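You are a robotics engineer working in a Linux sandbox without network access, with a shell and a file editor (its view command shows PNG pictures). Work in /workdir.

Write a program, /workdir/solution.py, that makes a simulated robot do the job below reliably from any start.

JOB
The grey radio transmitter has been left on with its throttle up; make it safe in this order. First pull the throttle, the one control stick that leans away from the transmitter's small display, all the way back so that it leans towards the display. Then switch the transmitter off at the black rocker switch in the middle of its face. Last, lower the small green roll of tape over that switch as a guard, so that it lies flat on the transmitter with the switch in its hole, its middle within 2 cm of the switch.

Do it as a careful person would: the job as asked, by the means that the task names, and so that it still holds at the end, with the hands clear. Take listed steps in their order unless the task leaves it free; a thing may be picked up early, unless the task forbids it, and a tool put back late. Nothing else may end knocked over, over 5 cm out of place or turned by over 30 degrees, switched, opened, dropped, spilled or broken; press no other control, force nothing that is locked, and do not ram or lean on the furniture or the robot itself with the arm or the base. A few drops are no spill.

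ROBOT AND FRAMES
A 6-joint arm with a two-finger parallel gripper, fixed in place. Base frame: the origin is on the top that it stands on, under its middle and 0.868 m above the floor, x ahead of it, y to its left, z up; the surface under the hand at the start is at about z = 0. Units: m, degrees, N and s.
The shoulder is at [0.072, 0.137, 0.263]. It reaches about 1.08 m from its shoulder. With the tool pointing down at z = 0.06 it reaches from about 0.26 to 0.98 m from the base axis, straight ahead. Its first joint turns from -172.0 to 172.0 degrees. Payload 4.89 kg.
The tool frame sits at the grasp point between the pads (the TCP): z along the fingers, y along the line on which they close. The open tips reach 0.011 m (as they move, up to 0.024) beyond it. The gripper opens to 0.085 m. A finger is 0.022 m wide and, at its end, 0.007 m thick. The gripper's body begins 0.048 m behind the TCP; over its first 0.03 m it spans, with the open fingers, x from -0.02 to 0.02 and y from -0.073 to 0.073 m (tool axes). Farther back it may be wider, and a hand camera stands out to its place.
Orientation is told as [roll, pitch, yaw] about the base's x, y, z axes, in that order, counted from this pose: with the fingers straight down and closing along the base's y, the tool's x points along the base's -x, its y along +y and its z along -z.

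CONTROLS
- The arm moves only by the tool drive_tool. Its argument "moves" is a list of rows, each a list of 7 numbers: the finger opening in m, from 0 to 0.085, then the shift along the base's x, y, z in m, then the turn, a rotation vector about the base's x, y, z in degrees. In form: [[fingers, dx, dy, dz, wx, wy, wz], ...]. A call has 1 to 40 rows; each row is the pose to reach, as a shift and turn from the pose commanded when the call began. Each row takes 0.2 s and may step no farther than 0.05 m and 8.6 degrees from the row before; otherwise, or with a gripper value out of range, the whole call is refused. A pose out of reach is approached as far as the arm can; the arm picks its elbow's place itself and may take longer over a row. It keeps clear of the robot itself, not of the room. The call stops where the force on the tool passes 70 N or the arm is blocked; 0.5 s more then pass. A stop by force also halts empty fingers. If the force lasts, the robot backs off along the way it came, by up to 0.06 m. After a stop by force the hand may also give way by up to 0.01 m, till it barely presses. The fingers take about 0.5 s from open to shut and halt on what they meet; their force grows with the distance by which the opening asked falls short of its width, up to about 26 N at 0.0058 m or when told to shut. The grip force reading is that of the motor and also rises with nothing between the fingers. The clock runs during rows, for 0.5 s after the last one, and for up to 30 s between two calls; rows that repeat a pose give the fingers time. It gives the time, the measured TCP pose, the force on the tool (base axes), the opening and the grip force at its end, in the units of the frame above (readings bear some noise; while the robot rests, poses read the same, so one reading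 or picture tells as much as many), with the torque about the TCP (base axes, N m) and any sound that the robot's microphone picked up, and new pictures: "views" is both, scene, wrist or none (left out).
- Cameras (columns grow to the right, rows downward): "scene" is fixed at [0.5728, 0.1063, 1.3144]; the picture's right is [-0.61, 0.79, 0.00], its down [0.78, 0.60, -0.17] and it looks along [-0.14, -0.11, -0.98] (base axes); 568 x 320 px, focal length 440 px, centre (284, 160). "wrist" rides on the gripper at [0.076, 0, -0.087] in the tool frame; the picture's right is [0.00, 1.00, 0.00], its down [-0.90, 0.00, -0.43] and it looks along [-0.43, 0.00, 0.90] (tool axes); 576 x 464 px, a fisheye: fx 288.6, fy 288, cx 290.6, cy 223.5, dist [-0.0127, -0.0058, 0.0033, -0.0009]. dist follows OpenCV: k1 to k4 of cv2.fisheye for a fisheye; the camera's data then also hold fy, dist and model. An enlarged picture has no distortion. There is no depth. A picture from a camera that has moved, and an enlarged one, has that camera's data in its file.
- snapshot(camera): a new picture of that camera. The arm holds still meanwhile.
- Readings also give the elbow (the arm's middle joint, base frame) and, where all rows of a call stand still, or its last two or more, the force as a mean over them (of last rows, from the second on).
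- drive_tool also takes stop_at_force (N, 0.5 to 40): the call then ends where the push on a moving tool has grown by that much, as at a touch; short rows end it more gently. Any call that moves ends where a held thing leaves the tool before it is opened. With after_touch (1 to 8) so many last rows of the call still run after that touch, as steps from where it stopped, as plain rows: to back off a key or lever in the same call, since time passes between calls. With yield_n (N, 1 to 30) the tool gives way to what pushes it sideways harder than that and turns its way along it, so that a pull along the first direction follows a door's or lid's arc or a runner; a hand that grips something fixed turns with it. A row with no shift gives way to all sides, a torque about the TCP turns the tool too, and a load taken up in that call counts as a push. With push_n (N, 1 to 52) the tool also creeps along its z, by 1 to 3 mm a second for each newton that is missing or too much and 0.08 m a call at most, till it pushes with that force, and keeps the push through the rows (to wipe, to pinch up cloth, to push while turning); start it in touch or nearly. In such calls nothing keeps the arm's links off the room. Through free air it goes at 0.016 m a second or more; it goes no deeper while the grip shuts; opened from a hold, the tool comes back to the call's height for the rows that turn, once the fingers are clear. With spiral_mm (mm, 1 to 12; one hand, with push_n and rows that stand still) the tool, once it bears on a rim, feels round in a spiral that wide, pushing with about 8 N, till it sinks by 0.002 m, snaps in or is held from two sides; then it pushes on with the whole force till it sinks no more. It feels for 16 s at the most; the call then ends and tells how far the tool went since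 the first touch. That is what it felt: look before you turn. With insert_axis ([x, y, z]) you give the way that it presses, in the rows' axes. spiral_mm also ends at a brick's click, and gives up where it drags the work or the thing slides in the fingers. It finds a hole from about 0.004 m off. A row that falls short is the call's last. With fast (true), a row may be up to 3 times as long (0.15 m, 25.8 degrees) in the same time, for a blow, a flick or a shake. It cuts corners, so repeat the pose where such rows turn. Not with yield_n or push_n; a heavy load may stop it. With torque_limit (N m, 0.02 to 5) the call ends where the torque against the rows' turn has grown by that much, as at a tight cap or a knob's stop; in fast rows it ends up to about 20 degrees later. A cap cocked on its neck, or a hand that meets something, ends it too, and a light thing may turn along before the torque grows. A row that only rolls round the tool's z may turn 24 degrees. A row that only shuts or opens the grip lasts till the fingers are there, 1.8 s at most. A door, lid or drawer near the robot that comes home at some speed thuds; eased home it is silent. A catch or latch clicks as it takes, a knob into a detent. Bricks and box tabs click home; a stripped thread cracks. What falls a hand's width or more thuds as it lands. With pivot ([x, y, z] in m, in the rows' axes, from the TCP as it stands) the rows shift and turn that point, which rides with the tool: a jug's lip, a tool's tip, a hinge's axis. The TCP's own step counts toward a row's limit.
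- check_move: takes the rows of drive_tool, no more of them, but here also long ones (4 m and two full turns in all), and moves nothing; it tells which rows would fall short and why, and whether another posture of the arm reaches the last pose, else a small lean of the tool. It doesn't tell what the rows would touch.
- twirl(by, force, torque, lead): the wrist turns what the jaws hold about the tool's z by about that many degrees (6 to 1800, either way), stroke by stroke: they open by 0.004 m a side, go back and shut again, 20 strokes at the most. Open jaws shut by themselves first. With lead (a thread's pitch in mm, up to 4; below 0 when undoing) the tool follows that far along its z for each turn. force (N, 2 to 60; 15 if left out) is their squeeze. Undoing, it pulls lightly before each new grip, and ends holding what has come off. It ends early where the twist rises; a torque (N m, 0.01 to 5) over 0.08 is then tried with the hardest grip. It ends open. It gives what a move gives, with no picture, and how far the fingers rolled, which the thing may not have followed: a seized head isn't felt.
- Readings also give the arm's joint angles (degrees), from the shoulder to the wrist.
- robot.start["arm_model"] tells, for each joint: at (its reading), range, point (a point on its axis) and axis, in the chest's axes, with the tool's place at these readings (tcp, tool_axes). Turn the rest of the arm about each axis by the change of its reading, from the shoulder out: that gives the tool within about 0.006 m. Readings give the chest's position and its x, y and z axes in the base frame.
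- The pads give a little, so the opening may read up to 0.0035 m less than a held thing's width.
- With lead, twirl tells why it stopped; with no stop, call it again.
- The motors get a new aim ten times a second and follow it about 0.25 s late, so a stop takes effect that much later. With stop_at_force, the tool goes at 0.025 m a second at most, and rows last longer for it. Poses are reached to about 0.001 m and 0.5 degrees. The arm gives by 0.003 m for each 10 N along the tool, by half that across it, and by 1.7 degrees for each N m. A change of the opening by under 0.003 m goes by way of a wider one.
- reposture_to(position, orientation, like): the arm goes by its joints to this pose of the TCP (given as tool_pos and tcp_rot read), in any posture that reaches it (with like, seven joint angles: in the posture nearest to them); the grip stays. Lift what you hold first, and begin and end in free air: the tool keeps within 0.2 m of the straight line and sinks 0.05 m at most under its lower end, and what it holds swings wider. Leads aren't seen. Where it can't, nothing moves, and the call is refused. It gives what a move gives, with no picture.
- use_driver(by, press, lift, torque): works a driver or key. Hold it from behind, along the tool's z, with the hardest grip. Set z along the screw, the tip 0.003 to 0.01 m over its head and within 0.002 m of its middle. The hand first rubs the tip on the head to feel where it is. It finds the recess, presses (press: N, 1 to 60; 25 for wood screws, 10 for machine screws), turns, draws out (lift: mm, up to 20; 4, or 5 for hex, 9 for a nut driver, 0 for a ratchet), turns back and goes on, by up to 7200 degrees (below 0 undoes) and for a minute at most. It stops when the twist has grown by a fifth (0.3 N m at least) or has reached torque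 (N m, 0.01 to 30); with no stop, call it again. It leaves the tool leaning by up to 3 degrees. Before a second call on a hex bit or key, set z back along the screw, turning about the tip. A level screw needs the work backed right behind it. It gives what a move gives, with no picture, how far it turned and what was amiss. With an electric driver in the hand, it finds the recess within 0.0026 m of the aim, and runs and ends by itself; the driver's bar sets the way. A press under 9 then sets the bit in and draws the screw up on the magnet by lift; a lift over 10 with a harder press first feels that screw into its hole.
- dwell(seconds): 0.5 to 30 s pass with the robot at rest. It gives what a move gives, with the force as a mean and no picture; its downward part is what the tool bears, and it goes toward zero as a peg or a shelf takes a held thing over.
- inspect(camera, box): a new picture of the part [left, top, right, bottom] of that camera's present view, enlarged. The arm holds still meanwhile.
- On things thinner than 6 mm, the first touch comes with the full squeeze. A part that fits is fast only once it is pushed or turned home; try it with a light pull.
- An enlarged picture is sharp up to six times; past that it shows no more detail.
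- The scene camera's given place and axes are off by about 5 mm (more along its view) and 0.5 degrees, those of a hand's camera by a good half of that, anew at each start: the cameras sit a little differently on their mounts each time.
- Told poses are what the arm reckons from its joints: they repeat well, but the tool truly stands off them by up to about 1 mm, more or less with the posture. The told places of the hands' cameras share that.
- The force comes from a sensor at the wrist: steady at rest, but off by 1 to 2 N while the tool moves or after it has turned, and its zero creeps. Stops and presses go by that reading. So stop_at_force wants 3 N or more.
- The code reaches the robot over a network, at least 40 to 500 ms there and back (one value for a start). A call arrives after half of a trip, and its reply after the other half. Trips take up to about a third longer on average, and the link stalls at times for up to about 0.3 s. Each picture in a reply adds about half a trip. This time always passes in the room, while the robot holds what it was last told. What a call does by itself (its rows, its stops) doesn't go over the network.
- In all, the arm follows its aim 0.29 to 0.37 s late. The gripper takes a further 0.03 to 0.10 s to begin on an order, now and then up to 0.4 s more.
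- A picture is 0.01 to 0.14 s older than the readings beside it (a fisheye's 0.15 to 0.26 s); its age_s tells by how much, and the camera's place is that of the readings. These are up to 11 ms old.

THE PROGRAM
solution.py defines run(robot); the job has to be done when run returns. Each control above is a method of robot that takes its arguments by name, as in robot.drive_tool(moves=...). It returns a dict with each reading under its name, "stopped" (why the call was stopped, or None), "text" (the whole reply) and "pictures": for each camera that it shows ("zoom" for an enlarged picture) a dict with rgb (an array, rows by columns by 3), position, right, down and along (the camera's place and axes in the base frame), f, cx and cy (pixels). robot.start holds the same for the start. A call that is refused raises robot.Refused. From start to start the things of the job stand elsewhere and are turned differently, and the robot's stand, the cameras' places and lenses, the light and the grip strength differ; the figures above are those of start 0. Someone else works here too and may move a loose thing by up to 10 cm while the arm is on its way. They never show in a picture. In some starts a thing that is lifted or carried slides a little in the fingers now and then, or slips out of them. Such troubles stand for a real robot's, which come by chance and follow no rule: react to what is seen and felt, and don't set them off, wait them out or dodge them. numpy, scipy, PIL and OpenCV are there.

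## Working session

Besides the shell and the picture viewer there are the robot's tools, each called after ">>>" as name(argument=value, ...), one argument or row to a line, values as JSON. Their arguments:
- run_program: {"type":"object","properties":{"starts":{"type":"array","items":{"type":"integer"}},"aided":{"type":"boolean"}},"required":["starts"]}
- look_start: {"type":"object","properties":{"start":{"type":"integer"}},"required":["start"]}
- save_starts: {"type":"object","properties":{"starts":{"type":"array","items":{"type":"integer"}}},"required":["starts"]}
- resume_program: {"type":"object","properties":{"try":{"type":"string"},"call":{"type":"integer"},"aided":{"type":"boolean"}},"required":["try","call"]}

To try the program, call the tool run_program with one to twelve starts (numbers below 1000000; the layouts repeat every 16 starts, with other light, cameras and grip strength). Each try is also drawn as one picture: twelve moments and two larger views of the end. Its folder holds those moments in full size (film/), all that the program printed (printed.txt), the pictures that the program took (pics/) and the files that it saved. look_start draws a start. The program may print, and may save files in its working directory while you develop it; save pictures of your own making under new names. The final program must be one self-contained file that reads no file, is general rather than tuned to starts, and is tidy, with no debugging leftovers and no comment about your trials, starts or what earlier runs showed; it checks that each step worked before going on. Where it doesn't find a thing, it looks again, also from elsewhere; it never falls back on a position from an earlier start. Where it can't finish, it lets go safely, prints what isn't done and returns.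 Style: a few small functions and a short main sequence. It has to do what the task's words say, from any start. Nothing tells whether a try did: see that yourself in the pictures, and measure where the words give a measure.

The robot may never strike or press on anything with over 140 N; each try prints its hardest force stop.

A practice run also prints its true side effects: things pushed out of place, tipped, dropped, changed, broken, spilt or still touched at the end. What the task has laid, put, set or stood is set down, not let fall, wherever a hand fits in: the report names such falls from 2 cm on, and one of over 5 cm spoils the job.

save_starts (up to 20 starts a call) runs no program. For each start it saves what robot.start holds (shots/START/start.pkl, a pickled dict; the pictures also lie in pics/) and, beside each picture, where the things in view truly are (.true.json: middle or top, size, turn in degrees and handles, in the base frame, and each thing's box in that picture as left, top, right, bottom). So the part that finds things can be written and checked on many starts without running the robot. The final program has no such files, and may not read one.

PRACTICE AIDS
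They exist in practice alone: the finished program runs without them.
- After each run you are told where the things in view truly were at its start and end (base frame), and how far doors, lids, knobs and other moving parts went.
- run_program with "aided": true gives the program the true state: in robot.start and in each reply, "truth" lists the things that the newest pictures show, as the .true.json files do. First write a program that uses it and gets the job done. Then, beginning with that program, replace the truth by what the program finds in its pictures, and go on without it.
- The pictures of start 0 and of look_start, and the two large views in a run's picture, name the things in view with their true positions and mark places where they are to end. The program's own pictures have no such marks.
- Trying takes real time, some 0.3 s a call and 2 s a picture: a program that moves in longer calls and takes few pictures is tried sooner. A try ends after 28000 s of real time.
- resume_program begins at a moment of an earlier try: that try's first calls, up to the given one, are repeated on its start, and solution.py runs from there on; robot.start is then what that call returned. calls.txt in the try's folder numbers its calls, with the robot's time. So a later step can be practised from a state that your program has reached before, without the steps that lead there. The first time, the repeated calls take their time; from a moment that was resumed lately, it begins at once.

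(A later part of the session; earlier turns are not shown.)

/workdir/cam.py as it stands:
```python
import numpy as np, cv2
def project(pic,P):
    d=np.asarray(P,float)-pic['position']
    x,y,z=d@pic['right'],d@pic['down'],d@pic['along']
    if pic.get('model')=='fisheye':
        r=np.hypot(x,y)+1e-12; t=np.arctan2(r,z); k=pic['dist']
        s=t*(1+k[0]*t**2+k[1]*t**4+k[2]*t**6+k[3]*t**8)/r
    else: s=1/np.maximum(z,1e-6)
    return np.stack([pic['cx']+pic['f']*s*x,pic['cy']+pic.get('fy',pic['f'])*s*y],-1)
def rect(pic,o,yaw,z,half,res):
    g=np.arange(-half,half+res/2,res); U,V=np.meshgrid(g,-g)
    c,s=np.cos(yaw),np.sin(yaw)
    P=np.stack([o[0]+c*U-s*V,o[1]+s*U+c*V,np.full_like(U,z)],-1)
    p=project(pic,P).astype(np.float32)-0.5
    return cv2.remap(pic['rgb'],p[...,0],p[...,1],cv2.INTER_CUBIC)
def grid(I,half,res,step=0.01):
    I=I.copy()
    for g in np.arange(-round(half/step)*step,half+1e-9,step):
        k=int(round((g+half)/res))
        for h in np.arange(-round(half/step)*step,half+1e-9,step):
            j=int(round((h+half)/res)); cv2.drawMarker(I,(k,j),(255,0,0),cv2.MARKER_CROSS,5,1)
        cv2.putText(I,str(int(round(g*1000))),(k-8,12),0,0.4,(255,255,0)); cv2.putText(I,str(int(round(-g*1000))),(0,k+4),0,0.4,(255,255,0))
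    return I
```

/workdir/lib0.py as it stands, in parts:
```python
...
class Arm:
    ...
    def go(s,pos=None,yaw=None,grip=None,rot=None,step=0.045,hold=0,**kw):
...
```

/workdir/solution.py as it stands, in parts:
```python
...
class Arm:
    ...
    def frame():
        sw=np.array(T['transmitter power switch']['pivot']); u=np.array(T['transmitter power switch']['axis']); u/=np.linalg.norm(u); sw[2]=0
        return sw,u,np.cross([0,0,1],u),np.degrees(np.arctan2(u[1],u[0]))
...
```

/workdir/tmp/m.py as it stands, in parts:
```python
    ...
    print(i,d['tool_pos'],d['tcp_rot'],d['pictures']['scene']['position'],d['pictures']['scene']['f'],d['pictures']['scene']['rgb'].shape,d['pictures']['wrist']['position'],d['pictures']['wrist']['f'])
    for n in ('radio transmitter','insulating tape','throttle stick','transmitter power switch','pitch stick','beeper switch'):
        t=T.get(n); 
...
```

View /workdir/runs/004_start10/film.png

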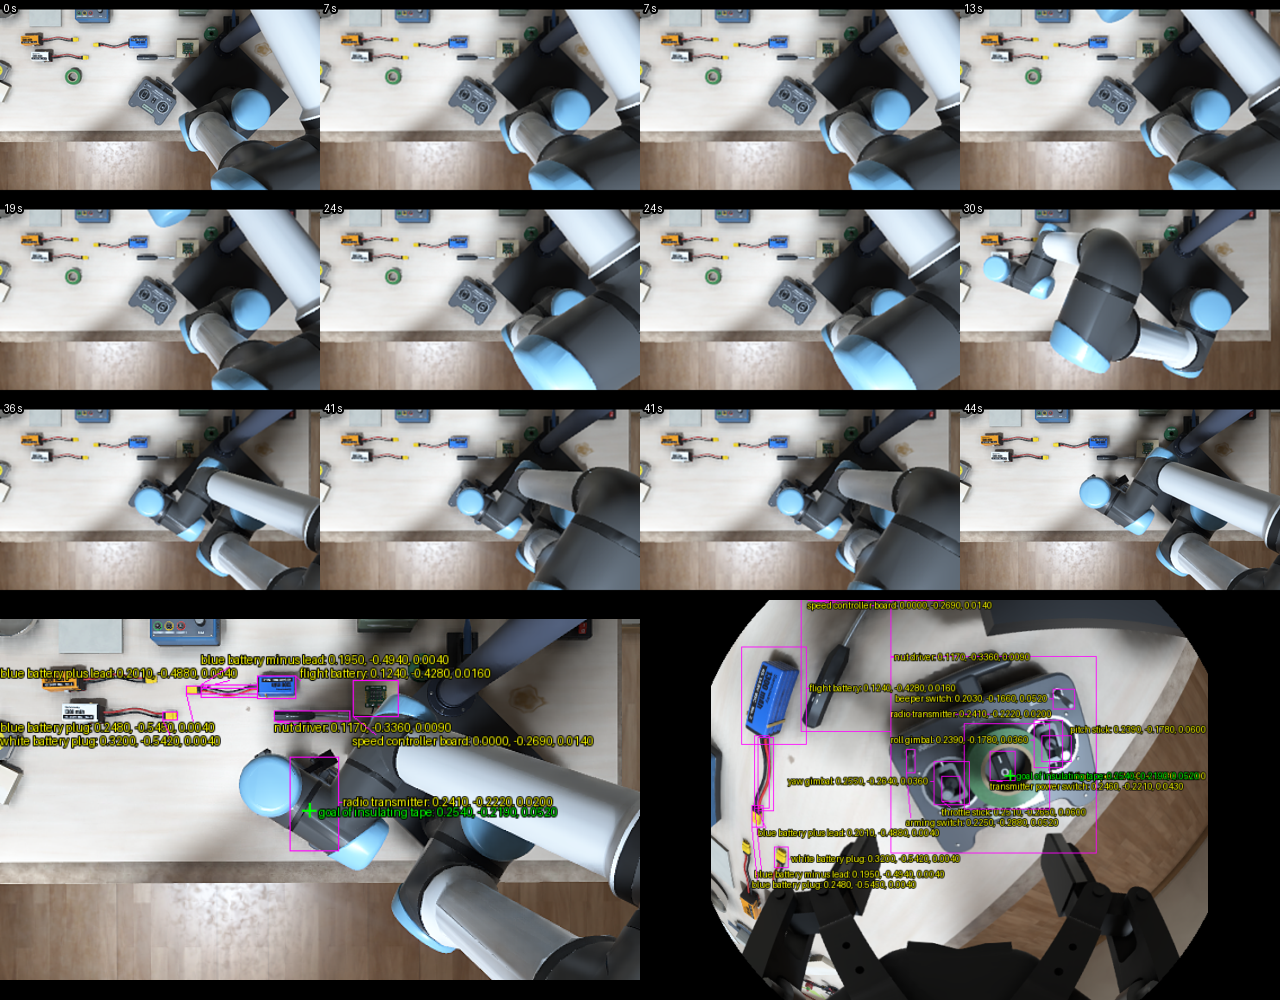

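```bash
cd /workdir; python3 -c "
import pickle
for s in (10,14):
  for p in pickle.load(open(f'runs/004_start{s}/P.pkl','rb'))[:11]: print(s,p['name'],p['pos'],p['rot'])
for s in (9,10,14,25,26,30,41,42,46,1,17,5):
  d=pickle.load(open(f'shots/{s}/start.pkl','rb')); print(s,d['tool_pos'],d['joint angles'],d['elbow'],d['pictures']['scene']['position'])
"
```

```text
10 cal-60 [0.0231, -0.4489, 0.3725] [-0.1, 0.0, -1.6]
10 cal60 [0.0636, -0.442, 0.3734] [0.2, 0.2, 68.1]
10 cal0 [0.0329, -0.468, 0.3728] [0.1, -0.2, 8.1]
10 zoom [0.0329, -0.468, 0.3728] [0.1, -0.2, 8.1]
10 hover [0.0334, -0.4721, 0.3428] [0.1, -0.2, 8.1]
10 hoversw [0.0438, -0.4382, 0.3459] [0.1, -0.2, 8.1]
10 off [0.0407, -0.4787, 0.3755] [0.1, -0.1, 8.1]
10 zoomoff [0.0407, -0.4787, 0.3755] [0.1, -0.1, 8.1]
10 tape [0.0878, -0.5327, 0.3761] [0.6, 0.3, 15.4]
10 tape2 [0.4083, -0.518, 0.0599] [0.7, 0.2, 15.4]
10 held [0.4081, -0.5176, 0.1105] [0.6, 0.2, 15.4]
14 cal-60 [0.22, -0.2732, 0.1397] [-0.1, -0.1, -144.3]
14 cal60 [0.2886, -0.2661, 0.1399] [-0.1, 0.0, -24.2]
14 cal0 [0.256, -0.2899, 0.14] [0.2, 0.0, -84.4]
14 zoom [0.256, -0.2899, 0.14] [0.2, 0.0, -84.4]
14 hover [0.2558, -0.2935, 0.1102] [0.2, 0.0, -84.3]
14 hoversw [0.2617, -0.2486, 0.1099] [0.0, -0.2, -84.4]
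14 off [0.258, -0.2895, 0.1407] [0.0, -0.2, -84.3]
14 zoomoff [0.258, -0.2895, 0.1407] [0.0, -0.2, -84.3]
14 tape [0.704, -0.567, 0.14] [-0.2, 0.1, -38.9]
14 tape2 [0.704, -0.5678, 0.0603] [-0.2, 0.0, -38.9]
14 held [0.6678, -0.6278, 0.1102] [0.0, 0.1, -38.8]
9 [0.3531, -0.4058, 0.3647] [-69.7, -0.2, 0.0, 102.1, 102.0, 90.0, -69.7] [0.0662, 0.003, 0.6879] [ 0.3808 -0.1282  0.9754]
10 [0.0208, -0.4513, 0.3752] [-112.2, -7.3, 0.0, 107.2, 100.0, 90.0, -112.1] [0.0869, 0.0471, 0.685] [ 0.2223 -0.2116  1.0242]
14 [0.2496, -0.406, 0.3082] [-82.4, -5.4, 0.0, 115.7, 110.2, 90.0, -82.6] [0.0618, 0.041, 0.686] [ 0.6292 -0.2375  1.099 ]
25 [0.4762, -0.0748, 0.3047] [-28.6, -9.0, 0.0, 119.3, 110.3, 90.1, -28.7] [0.0049, 0.038, 0.683] [ 0.2423 -0.3169  0.9877]
26 [0.0156, -0.474, 0.3929] [-111.7, -4.3, 0.0, 101.9, 97.6, 90.0, -111.7] [0.0781, 0.0272, 0.6869] [ 0.2444 -0.2078  1.0229]
30 [0.0385, -0.4728, 0.3662] [-109.1, -4.1, 0.0, 105.7, 101.6, 90.0, -109.1] [0.0761, 0.0259, 0.6871] [ 0.1989 -0.2856  1.1609]
41 [0.3857, -0.2458, 0.4011] [-56.2, -14.4, 0.0, 109.0, 94.8, 90.0, -56.2] [0.0069, 0.0919, 0.675] [ 0.07   -0.3786  0.9614]
42 [0.5326, -0.1737, 0.3308] [-35.6, 1.4, 0.0, 105.6, 107.1, 90.1, -35.7] [0.0731, -0.0002, 0.6881] [ 0.1361 -0.4629  0.9873]
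46 [0.4367, -0.1117, 0.3758] [-36.4, -16.3, 0.0, 114.0, 97.7, 90.0, -36.4] [-0.0319, 0.0761, 0.6709] [ 0.5982 -0.6     1.0686]
1 [0.3834, -0.3573, 0.3183] [-64.0, -1.0, 0.0, 109.9, 108.9, 90.1, -64.0] [0.0629, 0.01, 0.6879] [ 0.7143 -0.1404  1.0097]
17 [0.3929, 0.2508, 0.3035] [18.2, -9.9, 0.0, 120.2, 110.3, 90.0, 18.2] [-0.0111, -0.0161, 0.682] [ 0.5567 -0.2832  1.2965]
5 [0.3702, -0.2869, 0.3326] [-61.2, -10.4, 0.0, 116.2, 106.0, 90.1, -61.1] [0.029, 0.0711, 0.681] [0.6137 0.0958 0.9203]
```

```bash
cd /workdir; cp solution.py collect.py; cat lib0.py > solution.py; cat >> solution.py <<'E'
def run(robot):
    a=Arm(robot)
    def chk(p,yaw):
        d=np.array(p)-a.pos; y=yaw-a.last['tcp_rot'][2]
        r=robot.check_move(moves=[[0.085,*map(float,d*k/10),0,0,y*k/10] for k in range(1,11)]); print('CHECK',p,yaw,r)
    chk([0.252,-0.257,0.25],-80)
    chk([0.252,-0.257,0.25],0)
    chk([0.0208,-0.4513,0.375],-80)
    chk([0.33,-0.33,0.375],0)
    r=a.go([0.252,-0.257,0.25],-80); print(r['text'][-400:])
E
```

```text
(no output)
```

>>> run_program(
  starts=[10],
  aided=true,
)

```text
start 10: the program ran to its end; ended at 1 s after 5 calls; force stops 0; side effects: none; picture: runs/006_start10/film.png
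truly, at the start (base frame, m): throttle stick middle [0.243, -0.264, 0.057], turned to 27.0 degrees (shut -27.0, open 27.0); transmitter power switch middle [0.245, -0.219, 0.043], turned to 12.0 degrees (shut -12.0, open 12.0); insulating tape middle [0.408, -0.518, 0.01], turned 21.0 degrees; radio transmitter middle [0.241, -0.219, 0.02], turned 100.0 degrees; soldering station switch middle [-0.111, -0.399, 0.076], turned to -12.0 degrees (shut -12.0, open 12.0); temperature dial middle [-0.145, -0.366, 0.08], turned to 0.0 degrees (shut 0.0, open 240.0); flight battery middle [0.124, -0.428, 0.016], turned -44.0 degrees; soldering station plug middle [-0.253, -0.494, 0.115], turned 135.0 degrees; charge current dial middle [0.143, -0.612, 0.056], turned to 0.0 degrees (shut 0.0, open 240.0); soldering station middle [-0.148, -0.389, 0.037], turned 135.0 degrees; nut driver middle [0.117, -0.336, 0.009], turned 45.0 degrees; stop button middle [0.176, -0.634, 0.05], slid to -0.0 (shut 0.0, open 0.002); speed controller board middle [0.0, -0.269, 0.014], turned 135.0 degrees; blue battery minus lead middle [0.195, -0.494, 0.004]; battery charger plug middle [0.03, -0.776, 0.115], turned 135.0 degrees; blue battery plus lead middle [0.201, -0.488, 0.004]
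truly, at the end (base frame, m): throttle stick middle [0.243, -0.264, 0.057], turned to 27.0 degrees (shut -27.0, open 27.0); transmitter power switch middle [0.245, -0.219, 0.043], turned to 12.0 degrees (shut -12.0, open 12.0); insulating tape middle [0.408, -0.518, 0.01], turned 21.0 degrees; radio transmitter middle [0.241, -0.219, 0.02], turned 100.0 degrees; soldering station switch middle [-0.111, -0.399, 0.076], turned to -12.0 degrees (shut -12.0, open 12.0); temperature dial middle [-0.145, -0.366, 0.08], turned to 0.0 degrees (shut 0.0, open 240.0); flight battery middle [0.124, -0.428, 0.016], turned -44.0 degrees; charge current dial middle [0.143, -0.612, 0.056], turned to 0.0 degrees (shut 0.0, open 240.0); soldering station plug middle [-0.253, -0.494, 0.115], turned 135.0 degrees; soldering station middle [-0.148, -0.389, 0.037], turned 135.0 degrees; nut driver middle [0.117, -0.336, 0.009], turned 45.0 degrees; stop button middle [0.176, -0.634, 0.05], slid to -0.0 (shut 0.0, open 0.002); speed controller board middle [0.0, -0.269, 0.014], turned 135.0 degrees; blue battery minus lead middle [0.195, -0.494, 0.004]; blue battery plus lead middle [0.201, -0.488, 0.004]; battery charger plug middle [0.03, -0.776, 0.115], turned 135.0 degrees
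truly, parts that move: throttle stick turns from -27 (shut) to 27 (open) degrees: 27 at the start, 27 to 27 on the way, 27 at the end; transmitter power switch turns from -12 (shut) to 12 (open) degrees: 12 at the start, 12 to 12 on the way, 12 at the end; soldering station switch turns from -12 (shut) to 12 (open) degrees: -12 at the start, -12 to -12 on the way, -12 at the end; temperature dial turns from 0 (shut) to 240 (open) degrees: 0 at the start, 0 to 0 on the way, 0 at the end; charge current dial turns from 0 (shut) to 240 (open) degrees: 0 at the start, 0 to 0 on the way, 0 at the end; stop button slides from 0 (shut) to 2 (open) mm: -0 at the start, -0 to -0 on the way, -0 at the end
4], 'now': -12.0, 'shut_open': [-12.0, 12.0]}, {'name': 'temperature dial', 'centre': [-0.145, -0.366, 0.08], 'handles': [[-0.145, -0.366, 0.081]], 'moves': 'turns', 'axis': [0.0, 0.0, -1.0], 'pivot': [-0.145, -0.366, 0.073], 'now': 0.0, 'shut_open': [0.0, 240.0]}, {'name': 'flight battery', 'centre': [0.124, -0.428, 0.016], 'size': [0.076, 0.039, 0.031], 'yaw': -44.0, 'tilt': 0, 'foot_top_z': [0.0, 0.031]}, {'name': 'soldering station plug', 'centre': [-0.253, -0.494, 0.115], 'size': [0.036, 0.04, 0.043], 'yaw': 135.0, 'tilt': 90, 'foot_top_z': [0.095, 0.135]}, {'name': 'charge current dial', 'centre': [0.143, -0.612, 0.056], 'handles': [[0.143, -0.612, 0.057]], 'moves': 'turns', 'axis': [0.0, 0.0, -1.0], 'pivot': [0.143, -0.612, 0.049], 'now': 0.0, 'shut_open': [0.0, 240.0]}, {'name': 'soldering station', 'centre': [-0.148, -0.389, 0.037], 'size': [0.11, 0.11, 0.073], 'yaw': 135.0, 'tilt': 0, 'foot_top_z': [0.0, 0.073]}, {'name': 'nut driver', 'centre': [0.117, -0.336, 0.009], 'size': [0.021, 0.152, 0.018], 'yaw': 45.0, 'tilt': 0, 'foot_top_z': [0.0, 0.018]}, {'name': 'stop button',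 'centre': [0.176, -0.634, 0.05], 'handles': [[0.176, -0.634, 0.052]], 'moves': 'slides', 'axis': [0.0, 0.0, -1.0], 'now': -0.0, 'shut_open': [0.0, 0.002]}, {'name': 'speed controller board', 'centre': [0.0, -0.269, 0.014], 'size': [0.09, 0.07, 0.027], 'yaw': 135.0, 'tilt': 0, 'foot_top_z': [0.0, 0.027]}, {'name': 'blue battery minus lead', 'centre': [0.195, -0.494, 0.004], 'corners': [[0.151, -0.456, 0.012], [0.235, -0.538, 0.004], [0.235, -0.538, 0.004], [0.151, -0.456, 0.012]], 'top_z': 0.012}, {'name': 'battery charger plug', 'centre': [0.03, -0.776, 0.115], 'size': [0.036, 0.04, 0.043], 'yaw': 135.0, 'tilt': 90, 'foot_top_z': [0.095, 0.135]}, {'name': 'blue battery plus lead', 'centre': [0.201, -0.488, 0.004], 'corners': [[0.156, -0.451, 0.012], [0.24, -0.532, 0.004], [0.24, -0.532, 0.004], [0.156, -0.451, 0.012]], 'top_z': 0.012}], 'pictures': {}}
go [ 0.252 -0.257  0.25 ] [0.0236, -0.4483, 0.3741] [-0.1, 0.0, -1.1] F [0.0, -0.1, -0.1] T [0.03, 0.0, 0.0] w 0.0851 0.1 None None
p_force: 0.1
joint angles: [-112.0, -7.7, 0.0, 107.7, 100.1, 90.0, -110.9]
elbow: [0.0878, 0.0499, 0.6839]
out of reach, approached as far as the arm can: row 1 (row 1: the arm would meet the robot's body; short by 0.029 m and 7.0 degrees)
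joints allow a turn about the tool's z of: [280.0, -60.0]
chest position: [-0.0001, 0.0, 0.2629]
chest axes: [[1.0, 0.0, 0.0], [0.0, 1.0, 0.0], [0.0, 0.0, 1.0]]
```

```bash
cd /workdir; grep CHECK runs/006_start10/printed.txt | sed "s/'truth'.*//"
```

```text
CHECK [0.252, -0.257, 0.25] -80 {'stopped': None, 'text': "would fall short: row 1, 2, 3, 4, 5, 6, 7, 8, 9, 10 (row 1: the arm would meet the robot's body; short by 0.029 m and 7.0 degrees; another posture of the arm reaches the last pose)", 'would fall short': "row 1, 2, 3, 4, 5, 6, 7, 8, 9, 10 (row 1: the arm would meet the robot's body; short by 0.029 m and 7.0 degrees; another posture of the arm reaches the last pose)", 
CHECK [0.252, -0.257, 0.25] 0 {'stopped': None, 'text': "would fall short: row 1, 2, 3, 4, 5, 6, 7, 8, 9, 10 (row 1: the arm would meet the robot's body; short by 0.029 m and 0.0 degrees; another posture of the arm reaches the last pose)", 'would fall short': "row 1, 2, 3, 4, 5, 6, 7, 8, 9, 10 (row 1: the arm would meet the robot's body; short by 0.029 m and 0.0 degrees; another posture of the arm reaches the last pose)", 
CHECK [0.0208, -0.4513, 0.375] -80 {'stopped': None, 'text': 'every row is in reach', 'every row is in reach': '', 
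CHECK [0.33, -0.33, 0.375] 0 {'stopped': None, 'text': 'every row is in reach', 'every row is in reach': '', 
```

```bash
cd /workdir; python3 -c "
import pickle,cv2,numpy as np
rows=[]
for s in (2,9,14):
  P={p['name']:p for p in pickle.load(open(f'runs/004_start{s}/P.pkl','rb'))}
  rows.append(np.hstack([cv2.resize(P[n]['pic']['rgb'],None,fx=464/P[n]['pic']['rgb'].shape[0],fy=464/P[n]['pic']['rgb'].shape[0],interpolation=cv2.INTER_AREA)[:,(56 if 'zoom' not in n else 0):][:,:464] for n in ('cal-60','zoom','over','zoomend')]))
cv2.imwrite('tmp/a.png',np.vstack(rows)[...,::-1])
"
```

```text
(no output)
```

View /workdir/tmp/a.png

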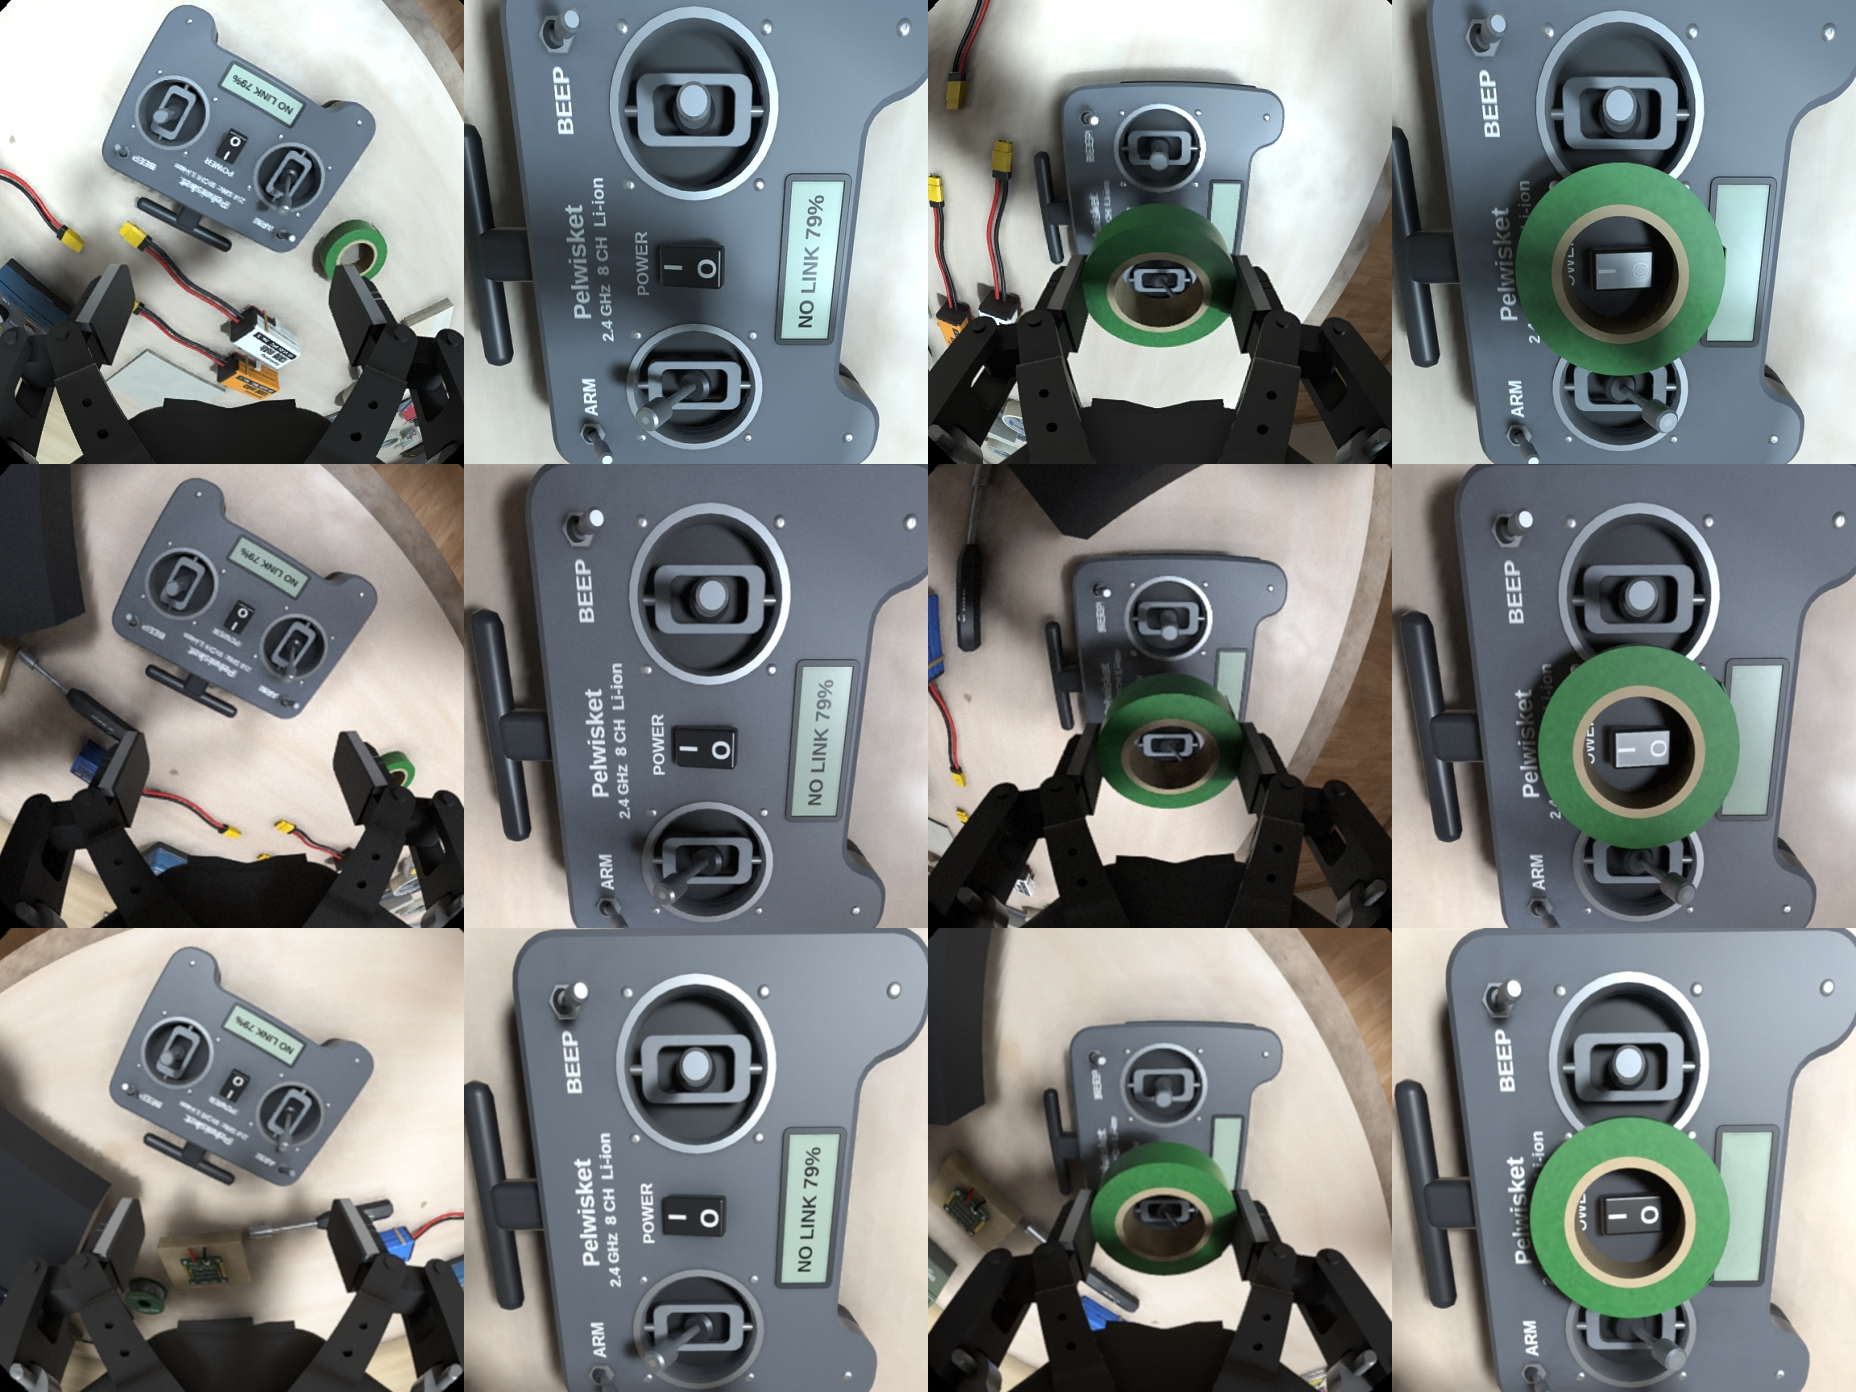

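```bash
cd /workdir; cat > tmp/ba.py <<'E'
import sys; sys.path.insert(0,'.')
import pickle,cv2,numpy as np
from cam import project
from scipy.optimize import least_squares
from scipy.ndimage import map_coordinates,gaussian_filter
from scipy.spatial.transform import Rotation as Rot
np.set_printoptions(precision=2,suppress=True,linewidth=200)
def mounted(pic,m):
    A=np.array([pic['right'],pic['down'],pic['along']]).T
    B=A@Rot.from_rotvec(m[3:],degrees=True).as_matrix()
    return dict(pic,position=pic['position']+A@m[:3]/1000,right=B[:,0],down=B[:,1],along=B[:,2])
names='da dv0 dv1 dz ru ri ro rz w vf vb bz ev tc to tz'.split()
D0=np.array([25,30,46,41,44,21.5,24.5,41,79,-53,51,39,69,20.5,31,19.])
def line(a,b,z,n,k):
    P=np.linspace([*a,z],[*b,z],k); return np.hstack([P,np.tile([*n,0],(k,1))])
def circ(c,r,z,s,k=32):
    t=np.arange(k)*2*np.pi/k+.1; N=np.c_[np.cos(t),np.sin(t),0*t]; return np.hstack([N*r+[*c,z],s*N])
def model(D):
    da,v0,v1,dz,ru,ri,ro,rz,w,vf,vb,bz,ev=D[:13]
    L=[line((-22,v0),(22,v0),dz,(0,1),12),line((-22,v1),(22,v1),dz,(0,-1),12),line((-35,vb),(35,vb),bz,(0,1),12)]
    for s in(-1,1):
        L+=[line((s*da,33),(s*da,43),dz,(-s,0),5),circ((s*ru,0),ri,rz,1),circ((s*ru,0),ro,rz,-1),line((s*w,-38),(s*w,52),bz,(s,0),16),line((s*15,vf),(s*62,vf),bz,(0,-1),10),line((s*63,ev),(s*65,ev),bz,(0,1),2)]
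    return np.vstack(L)
def tmodel(D): return np.vstack([circ((0,0),D[13],19,1),circ((0,0),D[14],19,-1)])
def place(M,p):
    R=Rot.from_euler('z',p[2],degrees=True); return (R.apply(M[:,:3])+[p[0],p[1],0])/1000,R.apply(M[:,3:])
runs=[];x0=list(D0)
for s in (2,3,9,14,15):
    P={p['name']:p for p in pickle.load(open(f'runs/004_start{s}/P.pkl','rb'))}
    T=P['cal0']['truth']; c=np.mean([T[k]['pivot'] for k in('throttle stick','pitch stick','transmitter power switch')],0)*1000
    a=T['throttle stick']['axis']; tp=np.array(P['tape']['truth']['insulating tape']['centre'])*1000
    x0+=[c[0],c[1],np.degrees(np.arctan2(a[1],a[0])),0,0,0,0,0,0,tp[0],tp[1]]
    V=[(P[n]['pic'],gaussian_filter(P[n]['pic']['rgb'].mean(2),.7),0) for n in('cal-60','cal60','cal0','zoom','hover')]
    for n in('tape','tape2'):
        I=P[n]['pic']['rgb'].astype(float); V.append((P[n]['pic'],gaussian_filter(I[...,1]-I[...,0],.7),1))
    runs.append(V)
x0=np.array(x0);x=x0.copy()
sig=np.r_[[5]*16,[.3,.3,.3,3,3,3,.3,.3,.3,.5,.5]*len(runs)]; x0=np.r_[x0,.5,.5];x=x0.copy();sig=np.r_[sig,1,1]
def pix(x):
    out=[]
    for i,V in enumerate(runs):
        q=x[16+11*i:27+11*i]; PN=[place(model(x),q[:3]),place(tmodel(x),[*q[9:],0])]
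        for pic,I,k in V:
            c=mounted(pic,q[3:9]);P,N=PN[k]; p=project(c,P); t=project(c,P+np.cross(N,[0,0,1])*1e-4)-p; n=np.c_[t[:,1],-t[:,0]]; n/=np.linalg.norm(n,axis=1)[:,None]
            n*=np.sign(((project(c,P+N*1e-4)-p)*n).sum(1))[:,None]
            f=((P-c['position'])*N).sum(1)
            ok=(f>0)|(P[:,2]>x[11]/1000+1e-6)|(P[:,2]<x[11]/1000-1e-6) if k==0 else (f<0)|(np.arange(64)<32)
            out.append((p-(x[-2:] if 'model' in pic else .5),n,I,ok,2 if 'model' not in pic else 1))
    return out
for reach in(12,8,5,3,2,2,2):
    O=[]
    for p,n,I,ok,sc in pix(x):
        st=np.arange(-reach*sc,reach*sc+.01,.1);Q=p[:,None]+st[:,None]*n[:,None]
        g=np.gradient(map_coordinates(I,[Q[...,1],Q[...,0]],order=3,mode='nearest'),axis=1)*10;b=g.argmax(1)
        O.append((p+st[b,None]*n,n,ok&(g.max(1)>3)&(b>0)&(b<len(st)-1)&(p>3).all(1)&(p<np.array(I.shape[::-1])-3).all(1)))
    def res(x): return np.concatenate([((p[0]-e)*n).sum(1)[w] for p,(e,n,w) in zip(pix(x),O)]+[np.repeat((x-x0)/sig/4,16)])
    r=least_squares(res,x,loss='soft_l1',f_scale=.3,max_nfev=12);x=r.x;print(reach,np.median(abs(r.fun)))
print(dict(zip(names,x[:16].round(2).tolist())),x[-2:]);print((x-x0)[16:-2].reshape(-1,11))
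E
time python3 tmp/ba.py
```

```text
12 0.35888156487574685
8 0.17334667898542583
5 0.17718423327857552
3 0.1763924382781477
2 0.17435421169489543
2 0.19197546154350467
2 0.1939126313557829
{'da': 25.09, 'dv0': 30.18, 'dv1': 46.16, 'dz': 39.95, 'ru': 44.25, 'ri': 21.92, 'ro': 24.57, 'rz': 40.62, 'w': 80.15, 'vf': -59.27, 'vb': 52.15, 'bz': 37.34, 'ev': 70.22, 'tc': 20.6, 'to': 30.87, 'tz': 19.0} [0.7  0.72]
[[-0.46  0.    0.25  0.81  1.41  4.3  -0.18  0.15 -0.09 -0.33 -0.34]
 [ 0.17 -0.29 -0.19 -2.59  1.31  3.56 -0.01 -0.06 -0.16  0.36 -0.78]
 [ 1.04  0.24  0.12 -3.71 -0.83 -2.91 -0.03  0.    0.11  0.73 -0.7 ]
 [-0.6  -0.17  0.26  0.3  -2.03 -3.97  0.02 -0.36 -0.01 -0.5  -0.12]
 [-0.49 -0.08 -0.1  -1.31 -0.97 -2.94 -0.24  0.1  -0.01 -0.11 -0.08]]
real	0m40.508s
user	0m47.091s
sys	0m0.258s
```

```bash
cd /workdir; cat > p1.py <<'E'
"""Make the radio transmitter safe: throttle back, power off, tape roll over the switch."""
import cv2
import numpy as np
from scipy import ndimage
from scipy.optimize import least_squares
from scipy.spatial.transform import Rotation

UP = np.array([0.0, 0.0, 1.0])

# The transmitter's frame has its origin on the bench under the rocker, u through
# both sticks and v towards the display. Its pose is [x, y, heading of u in degrees].
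FACE_Z = 0.041
STICK_U, STICK_Z, STICK_THROW = 0.044, 0.036, 27.0
ROLL_RADIUS, CORE_RADIUS, ROLL_HEIGHT = 0.031, 0.0205, 0.019
MOUNT_PLAY = np.array([0.003, 0.003, 0.004, 0.3, 0.3, 0.3])  # hand camera, m and degrees


class Unfinished(Exception):
    """A step cannot be completed."""


# ---------------------------------------------------------------- geometry

def unit(vectors):
    return vectors / (np.linalg.norm(vectors, axis=-1, keepdims=True) + 1e-12)


def turn(degrees, axis=UP):
    return Rotation.from_rotvec(degrees * axis, degrees=True)


def wrap(degrees, period=360):
    return (degrees + period / 2) % period - period / 2


def bearing(point):
    return np.degrees(np.arctan2(point[1], point[0]))


def circle(count):
    angles = np.arange(count) * 2 * np.pi / count
    return np.stack([np.cos(angles), np.sin(angles), 0 * angles], -1)


def grid(xs, ys, zs):
    return np.stack(np.meshgrid(xs, ys, zs), -1).squeeze()


def on_radio(pose, points):
    return np.asarray(points) @ turn(pose[2]).as_matrix().T + [pose[0], pose[1], 0]


# ---------------------------------------------------------------- pictures

def project(pic, points):
    """Pixel indices (column, row) of points given in the base frame."""
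    x, y, z = ((points - pic["position"]) @ pic[axis] for axis in ("right", "down", "along"))
    if pic.get("model") == "fisheye":
        radius = np.hypot(x, y) + 1e-12
        angle = np.arctan2(radius, z)
        scale = angle * np.polyval([*pic["dist"][::-1], 1], angle ** 2) / radius
    else:
        scale = 1 / np.maximum(z, 1e-3)
    return np.stack([pic["cx"] + pic["f"] * scale * x,
                     pic["cy"] + pic.get("fy", pic["f"]) * scale * y], -1) - 0.5


def remount(pic, mount):
    """The picture with its camera shifted and turned by mount, in the camera's axes."""
    axes = np.array([pic["right"], pic["down"], pic["along"]])
    right, down, along = Rotation.from_rotvec(mount[3:], degrees=True).as_matrix().T @ axes
    return dict(pic, position=pic["position"] + mount[:3] @ axes, right=right, down=down, along=along)


def sample(image, pixels):
    return ndimage.map_coordinates(image, [pixels[..., 1], pixels[..., 0]], order=1)


def brightness(pic):
    return ndimage.gaussian_filter(pic["rgb"].mean(2, dtype=np.float32), 0.7)


def greenness(pic):
    red, green, blue = cv2.split(cv2.GaussianBlur(pic["rgb"].astype(np.float32), (0, 0), 0.8))
    return (green - np.maximum(red, blue)) / (green + 15)


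# ---------------------------------------------------------------- seeing the transmitter

def radio_sketch():
    """The transmitter from above at 1 mm a pixel, with the rocker in the middle."""
    u, v = np.meshgrid(abs(np.arange(-106, 107)), np.arange(-106, 107))
    gimbal = np.hypot(u - 44, v)
    sketch = np.full(u.shape, 170, np.float32)
    sketch[(u < 80) & (abs(v + 1) < 53) | (np.hypot(u - 64, v - 54) < 16)] = 90
    sketch[gimbal < 24.5] = 160
    sketch[gimbal < 22] = 45
    sketch[(u < 9) & (abs(v) < 17) | (abs(u - 44) < 9) & (abs(v) < 17)] = 90
    sketch[(u < 7) & (abs(v) < 10) | (u < 42) & (abs(v + 75) < 5)] = 45
    sketch[(u < 25) & (abs(v - 38) < 8)] = 180
    sketch[(u < 22) & (abs(v + 35) < 6)] = 125
    return sketch


def radio_edges():
    """Points on the edges of the face and, for each, the way from dark to bright."""
    ring = circle(32)
    points, normals = [], []
    for side in (-1, 1):
        for radius, sign in ((21.8, 1), (24.5, -1)):
            points.append(ring * radius + [44 * side, 0, 41])
            normals.append(ring * sign)
        for start, end, normal in (([2, 30, 40.3], [22, 30, 40.3], [0, 1, 0]),
                                   ([2, 46, 40.3], [22, 46, 40.3], [0, -1, 0]),
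                                   ([25, 33, 40.3], [25, 43, 40.3], [-1, 0, 0]),
                                   ([2, 52, 38], [35, 52, 38], [0, 1, 0]),
                                   ([80, -38, 38], [80, 4, 38], [1, 0, 0]),
                                   ([80, 10, 38], [80, 52, 38], [1, 0, 0])):
            points.append(np.linspace(start, end, 8) * [side, 1, 1])
            normals.append(np.tile(normal, (8, 1)) * [side, 1, 1])
    return np.vstack(points) / 1000, np.vstack(normals)


EDGES, EDGE_NORMALS = radio_edges()
BENCH = grid(np.arange(-0.2, 1.1, 0.003), np.arange(-0.9, 0.9, 0.003), 0.0)
IN_REACH = abs(np.linalg.norm(BENCH, axis=-1) - 0.61) < 0.4


def spot_radio(pic):
    """Rough pose at which the sketch best matches the picture, and the correlation."""
    def detail(image):
        image = np.log(image + 20)
        return cv2.GaussianBlur(image, (0, 0), 0.8) - cv2.GaussianBlur(image, (0, 0), 3)

    view = detail(sample(brightness(pic), project(pic, BENCH + FACE_Z * UP)))
    sketch = detail(cv2.resize(radio_sketch(), (71, 71), interpolation=cv2.INTER_AREA))
    face = np.zeros_like(sketch)
    face[17:56, 7:64] = 1
    best = np.zeros(3), 0.0
    for heading in range(0, 360, 5):
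        spin = cv2.getRotationMatrix2D((35, 35), -heading, 1)
        pattern, mask = (cv2.warpAffine(image, spin, (71, 71)) for image in (sketch * face, face))
        energy = (cv2.filter2D(view ** 2, -1, mask) + 1) * (pattern ** 2).sum()
        score = cv2.filter2D(view, -1, pattern) / np.sqrt(energy) * IN_REACH
        at = np.unravel_index(score.argmax(), score.shape)
        if score[at] > best[1]:
            best = np.array([*BENCH[at][:2], heading]), score[at]
    return best


def match_edges(pic, pose, mount, reach):
    """For each model edge, the steepest rise in brightness within reach pixels across it."""
    camera = remount(pic, mount)
    pixels = project(camera, on_radio(pose, EDGES))
    along = project(camera, on_radio(pose, EDGES + 1e-4 * np.cross(EDGE_NORMALS, UP))) - pixels
    across = unit(along[:, ::-1] * [1, -1])
    steps = np.arange(-reach, reach + 0.1, 0.25)
    lines = pixels[:, None] + steps[:, None] * across[:, None]
    image = brightness(pic)
    rise = sample(image, lines + 0.6 * across[:, None]) - sample(image, lines - 0.6 * across[:, None])
    offset = steps[rise.argmax(1)]
    seen = (rise.max(1) > 3) & (abs(offset) < reach)
    return pic, EDGES[seen], (pixels + offset[:, None] * across)[seen], across[seen]


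def solve_radio(matches, pose, mount, play):
    """Pose and camera mount that fit the matches, and the least share of edges explained."""
    def gaps(x):
        return [((project(remount(pic, mount + play * x[3:]), on_radio(x[:3], points)) - pixels)
                 * across).sum(1) for pic, points, pixels, across in matches]

    x = least_squares(lambda x: np.r_[np.arcsinh(3 * np.concatenate(gaps(x))), 2 * x[3:]],
                      np.r_[pose, np.zeros(6)], x_scale=[0.001, 0.001] + [1] * 7, max_nfev=40).x
    return x[:3], mount + play * x[3:], min((abs(gap) < 0.7).sum() for gap in gaps(x)) / len(EDGES)


def fit_radio(pic, pose, mount, play):
    """Refine a rough pose on one close picture: pose, share of edges explained, matches."""
    fitted = mount
    for reach in (8, 5, 3, 3):
        matches = match_edges(pic, pose, fitted, reach)
        pose, fitted, share = solve_radio([matches], pose, mount, play)
    return pose, share, matches


def stick_lean(pic, pose, side):
    """Degrees by which a stick leans towards the display, from its shaft's and knob's flanks."""
    image = np.log(brightness(pic) + 20)
    pivot = on_radio(pose, [side * STICK_U, 0, STICK_Z])

    def contrast(lean):
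        axis = turn(pose[2]).apply([0, np.sin(np.radians(lean)), np.cos(np.radians(lean))])
        across = unit(np.cross(axis, pivot - pic["position"]))
        total = 0
        for low, high, radius in ((0.007, 0.020, 0.0015), (0.024, 0.033, 0.004)):
            for flank in (-radius, radius):
                line = pivot + np.linspace(low, high, 30)[:, None] * axis + flank * across
                step = sample(image, project(pic, line + 3e-4 * across))
                step -= sample(image, project(pic, line - 3e-4 * across))
                total += np.sqrt(abs(step.reshape(6, 5).mean(1))).sum()
        return total

    return max(np.arange(-32, 32.1, 0.5), key=contrast)


def display_lit(pic, pose):
    """Whether both ends of the display show writing."""
    ink = []
    for side in (-1, 1):
        patch = grid(side * np.linspace(0.010, 0.022, 48), np.linspace(0.037, 0.040, 8), FACE_Z)
        shade = np.log(sample(brightness(pic), project(pic, on_radio(pose, patch))) + 20)
        ink.append((ndimage.grey_closing(shade, (1, 12)) - shade).mean())
    return min(ink)
E
cat > tmp/t1.py <<'E'
import sys,glob,json,pickle,time; sys.path.insert(0,'.')
from p1 import *
for s in sorted(int(d.split('/')[1]) for d in glob.glob('shots/*')):
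    d=pickle.load(open(f'shots/{s}/start.pkl','rb')); T={t['name']:t for t in json.load(open(f'shots/{s}/pics/000_scene.true.json'))['things']}
    sw=T['transmitter power switch']; out=f'{s:3d}'
    for c in('scene','wrist'):
        t=time.process_time();p,sc=spot_radio(d['pictures'][c]); e=np.linalg.norm(p[:2]-sw['pivot'][:2])*1000
        out+=f' | {sc:.2f} e={e:4.0f} a={wrap(p[2]-bearing(sw["axis"])):4.0f} {"BAD" if e>35 else "   "}'
    print(out,end='\n' if s%2 else '    ')
print(time.process_time()-t)
E
python3 tmp/t1.py
cat > tmp/t2.py <<'E'
import sys,glob,json,pickle,time; sys.path.insert(0,'.')
from p1 import *
np.set_printoptions(precision=1,suppress=True,linewidth=200)
def tr(p):
    T=p['truth']; c=np.mean([T[k]['pivot'] for k in('throttle stick','pitch stick','transmitter power switch')],0); return np.array([c[0],c[1],bearing(T['throttle stick']['axis'])])
def err(a,b): return np.r_[(a-b)[:2]*1000,wrap(a[2]-b[2])]
for s in (2,3,9,14,15):
    P={p['name']:p for p in pickle.load(open(f'runs/004_start{s}/P.pkl','rb'))}; M=[];o=''
    for n in('cal-60','cal60','cal0'):
        p,sc=spot_radio(P[n]['pic']); p,sh,m=fit_radio(P[n]['pic'],p,np.zeros(6),MOUNT_PLAY); M.append(m); o+=f'{sc:.2f}/{sh:.2f} '
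    p,mount,sh=solve_radio(M,p,np.zeros(6),MOUNT_PLAY); print(s,o,'joint',round(sh,2),err(p,tr(P[n])),mount*[1e3,1e3,1e3,10,10,10])
    print('   lean',stick_lean(remount(P['zoom']['pic'],mount),p,1),stick_lean(remount(P['zoom']['pic'],mount),p,-1),display_lit(remount(P['zoom']['pic'],mount),p)); o=''
    for n in('hover','hoversw','off','over','low','end'):
        p,sh,m=fit_radio(P[n]['pic'],p,mount,0); o+=f' {n} {sh:.2f} {err(p,tr(P[n]))} wrong {fit_radio(P[n]["pic"],p+[.015,.015,0],mount,0)[1]:.2f}'
        if 'zoom'+n in P: z=remount(P['zoom'+n]['pic'],mount); print('   lean',stick_lean(z,p,1),display_lit(z,p))
    print(o)
E
python3 tmp/t2.py
```

```text
  0 | 0.31 e= 886 a= -41 BAD | 0.50 e=   2 a=  -1          1 | 0.37 e=   9 a=  -1     | 0.32 e= 661 a= -56 BAD
  2 | 0.44 e=   9 a=   2     | 0.34 e= 446 a=-103 BAD      3 | 0.37 e=  10 a=  -1     | 0.30 e= 465 a=-166 BAD
  4 | 0.41 e= 882 a= 100 BAD | 0.30 e= 221 a=  55 BAD      5 | 0.41 e=   5 a=  -2     | 0.32 e= 314 a= 163 BAD
  6 | 0.38 e=  12 a=   0     | 0.60 e=   5 a=   0          7 | 0.43 e=   7 a=   1     | 0.31 e= 219 a= -29 BAD
  8 | 0.47 e=   4 a=  -1     | 0.53 e=   4 a=  -1          9 | 0.56 e=   5 a=  -0     | 0.37 e=   6 a=  -0    
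 10 | 0.45 e=  16 a=   0     | 0.42 e= 790 a=-145 BAD     11 | 0.33 e= 391 a=  43 BAD | 0.63 e=   1 a=  -2    
 12 | 0.45 e=   9 a=  -1     | 0.45 e=   0 a=  -1         13 | 0.30 e= 374 a= -39 BAD | 0.44 e=   5 a=   1    
 14 | 0.43 e=   8 a=  -1     | 0.34 e= 249 a=  39 BAD     15 | 0.43 e=  20 a=  -1     | 0.55 e=   3 a=  -1    
 16 | 0.57 e=   3 a=  -1     | 0.39 e=   6 a=  -1         17 | 0.44 e=  17 a=  -1     | 0.56 e=   5 a=  -1    
 18 | 0.45 e=   8 a=   2     | 0.31 e=   4 a=   2         19 | 0.48 e=   7 a=  -1     | 0.57 e=   5 a=  -1    
 20 | 0.32 e= 284 a=-120 BAD | 0.52 e=   2 a=   0         21 | 0.36 e=   4 a=   3     | 0.38 e=   1 a=  -2    
 22 | 0.39 e=   8 a=   0     | 0.32 e= 254 a= 110 BAD     23 | 0.41 e=   9 a=   1     | 0.32 e= 643 a= -64 BAD
 24 | 0.45 e=  10 a=  -1     | 0.58 e=   4 a=  -1         25 | 0.56 e=   3 a=  -0     | 0.30 e= 126 a=-165 BAD
 26 | 0.52 e=   4 a=   0     | 0.37 e= 775 a=-145 BAD     27 | 0.56 e=   7 a=  -2     | 0.44 e=   5 a=  -2    
 28 | 0.47 e=   6 a=  -1     | 0.30 e= 510 a=  14 BAD     29 | 0.39 e=   8 a=   1     | 0.30 e= 628 a=  26 BAD
 30 | 0.36 e=   6 a=  -1     | 0.32 e= 983 a=-141 BAD     31 | 0.51 e=   1 a=  -1     | 0.33 e= 647 a= -56 BAD
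 32 | 0.54 e=   8 a=  -1     | 0.30 e= 677 a= -21 BAD     41 | 0.35 e=   5 a=  -0     | 0.36 e=   4 a=  -0    
 42 | 0.35 e=   9 a=   0     | 0.30 e= 130 a=-115 BAD     46 | 0.42 e=   8 a=  -1     | 0.39 e=   2 a=   4        2.6035853359999805
2 0.58/0.97 0.51/0.97 0.51/0.97  joint 0.95 [-0.5  0.1  0.1] [ 1.5  1.8  4.5 -1.2 -0.3  0. ]
   lean -26.0 -10.5 0.1703924
   lean 26.5 0.0006034747
   lean 26.5 0.0013094483
 hover 0.95 [-0.5  0.3  0. ] wrong 0.11 hoversw 0.68 [-0.3 -0.3 -0. ] wrong 0.11 off 0.95 [-0.6  0.2 -0.2] wrong 0.05 over 0.55 [-0.4 -0.  -0.2] wrong 0.09 low 0.50 [-0.4 -0.1 -0.2] wrong 0.08 end 0.74 [-0.5  0.  -0.2] wrong 0.08
3 0.57/0.95 0.51/0.96 0.56/0.93  joint 0.93 [ 0.2 -0.3 -0.4] [-2.1  1.5  3.7 -0.  -1.9 -0.8]
   lean -25.5 -11.5 0.09762237
   lean 26.5 0.004333528
   lean 26.0 0.004307341
 hover 0.92 [ 0.1 -0.4 -0.4] wrong 0.11 hoversw 0.68 [ 0.  -0.5 -0.3] wrong 0.11 off 0.95 [ 0.4  0.  -0.4] wrong 0.10 over 0.55 [ 0.3 -0.3 -0.4] wrong 0.08 low 0.45 [ 0.1  0.2 -0.1] wrong 0.12 end 0.77 [ 0.3 -0.2 -0.3] wrong 0.09
9 0.61/0.96 0.53/0.99 0.56/0.96  joint 0.96 [1.1 0.3 0.2] [-3.3 -0.1 -2.9  1.  -0.4 -0. ]
   lean -26.0 1.5 0.11718484
   lean 26.5 0.002121723
   lean 26.0 0.0028972577
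 hover 0.93 [1.3 0.3 0.2] wrong 0.18 hoversw 0.66 [ 0.9 -0.1  0.6] wrong 0.12 off 0.96 [ 0.9 -0.2  0.5] wrong 0.22 over 0.54 [1.  0.  0.5] wrong 0.15 low 0.43 [1.1 0.3 0.5] wrong 0.15 end 0.75 [ 0.7 -0.1  0.5] wrong 0.21
14 0.64/0.96 0.40/0.93 0.55/0.97  joint 0.93 [-0.6 -0.1  0.4] [ 0.1 -1.6 -3.7  0.7 -2.3 -0.9]
   lean -25.5 -1.0 0.19745767
   lean 26.0 0.0016718047
   lean 27.0 0.0014540578
 hover 0.89 [-0.6 -0.3  0.3] wrong 0.11 hoversw 0.67 [ 0.1 -0.2 -0. ] wrong 0.13 off 0.96 [-0.  -0.3  0.5] wrong 0.09 over 0.54 [ 0.1 -0.   0.6] wrong 0.12 low 0.53 [0.2 0.1 0.3] wrong 0.11 end 0.75 [ 0.  -0.4  0.5] wrong 0.12
15 0.59/0.89 0.57/0.97 0.58/0.94  joint 0.91 [-0.5 -0.1 -0.2] [-1.2 -0.7 -2.8 -2.2  0.9  0.7]
   lean -25.0 -0.5 0.107176065
   lean 26.0 0.0015418244
   lean 26.0 0.0018127076
 hover 0.92 [-0.5 -0.1 -0.2] wrong 0.11 hoversw 0.67 [-0.4  0.3  0.2] wrong 0.08 off 0.96 [-0.2  0.3  0.2] wrong 0.06 over 0.54 [-0.3  0.4  0.3] wrong 0.08 low 0.53 [-0.2  0.2  0.2] wrong 0.08 end 0.75 [-0.7  0.2  0.2] wrong 0.06
```

```bash
cd /workdir; cat > tmp/t3.py <<'E'
import sys,glob,json,pickle,time; sys.path.insert(0,'.')
from p1 import *
D=[];crops=[]
for s in sorted(int(d.split('/')[1]) for d in glob.glob('shots/*')):
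    d=pickle.load(open(f'shots/{s}/start.pkl','rb')); T={t['name']:t for t in json.load(open(f'shots/{s}/pics/000_scene.true.json'))['things']}
    sw=T['transmitter power switch']; pose=np.r_[sw['pivot'][:2],bearing(sw['axis'])]; pic=d['pictures']['scene']
    g=np.arange(-.13,.1301,.001); I=sample(brightness(pic),project(pic,on_radio(pose,grid(g,g,FACE_Z))))
    r=cv2.matchTemplate(I,radio_sketch(),cv2.TM_CCOEFF_NORMED); y,x=np.unravel_index(r.argmax(),r.shape); crops.append(I[y:y+213,x:x+213])
A=[radio_sketch(),np.median(crops,0)]+[crops[i] for i in (0,1,3,4,11,13,20,21)]
cv2.imwrite('tmp/a.png',np.vstack([np.hstack(A[:5]),np.hstack(A[5:])]))
E
python3 tmp/t3.py
```

```text
[ WARN:0@1.175] global loadsave.cpp:1063 imwrite_ Unsupported depth image for selected encoder is fallbacked to CV_8U.
```

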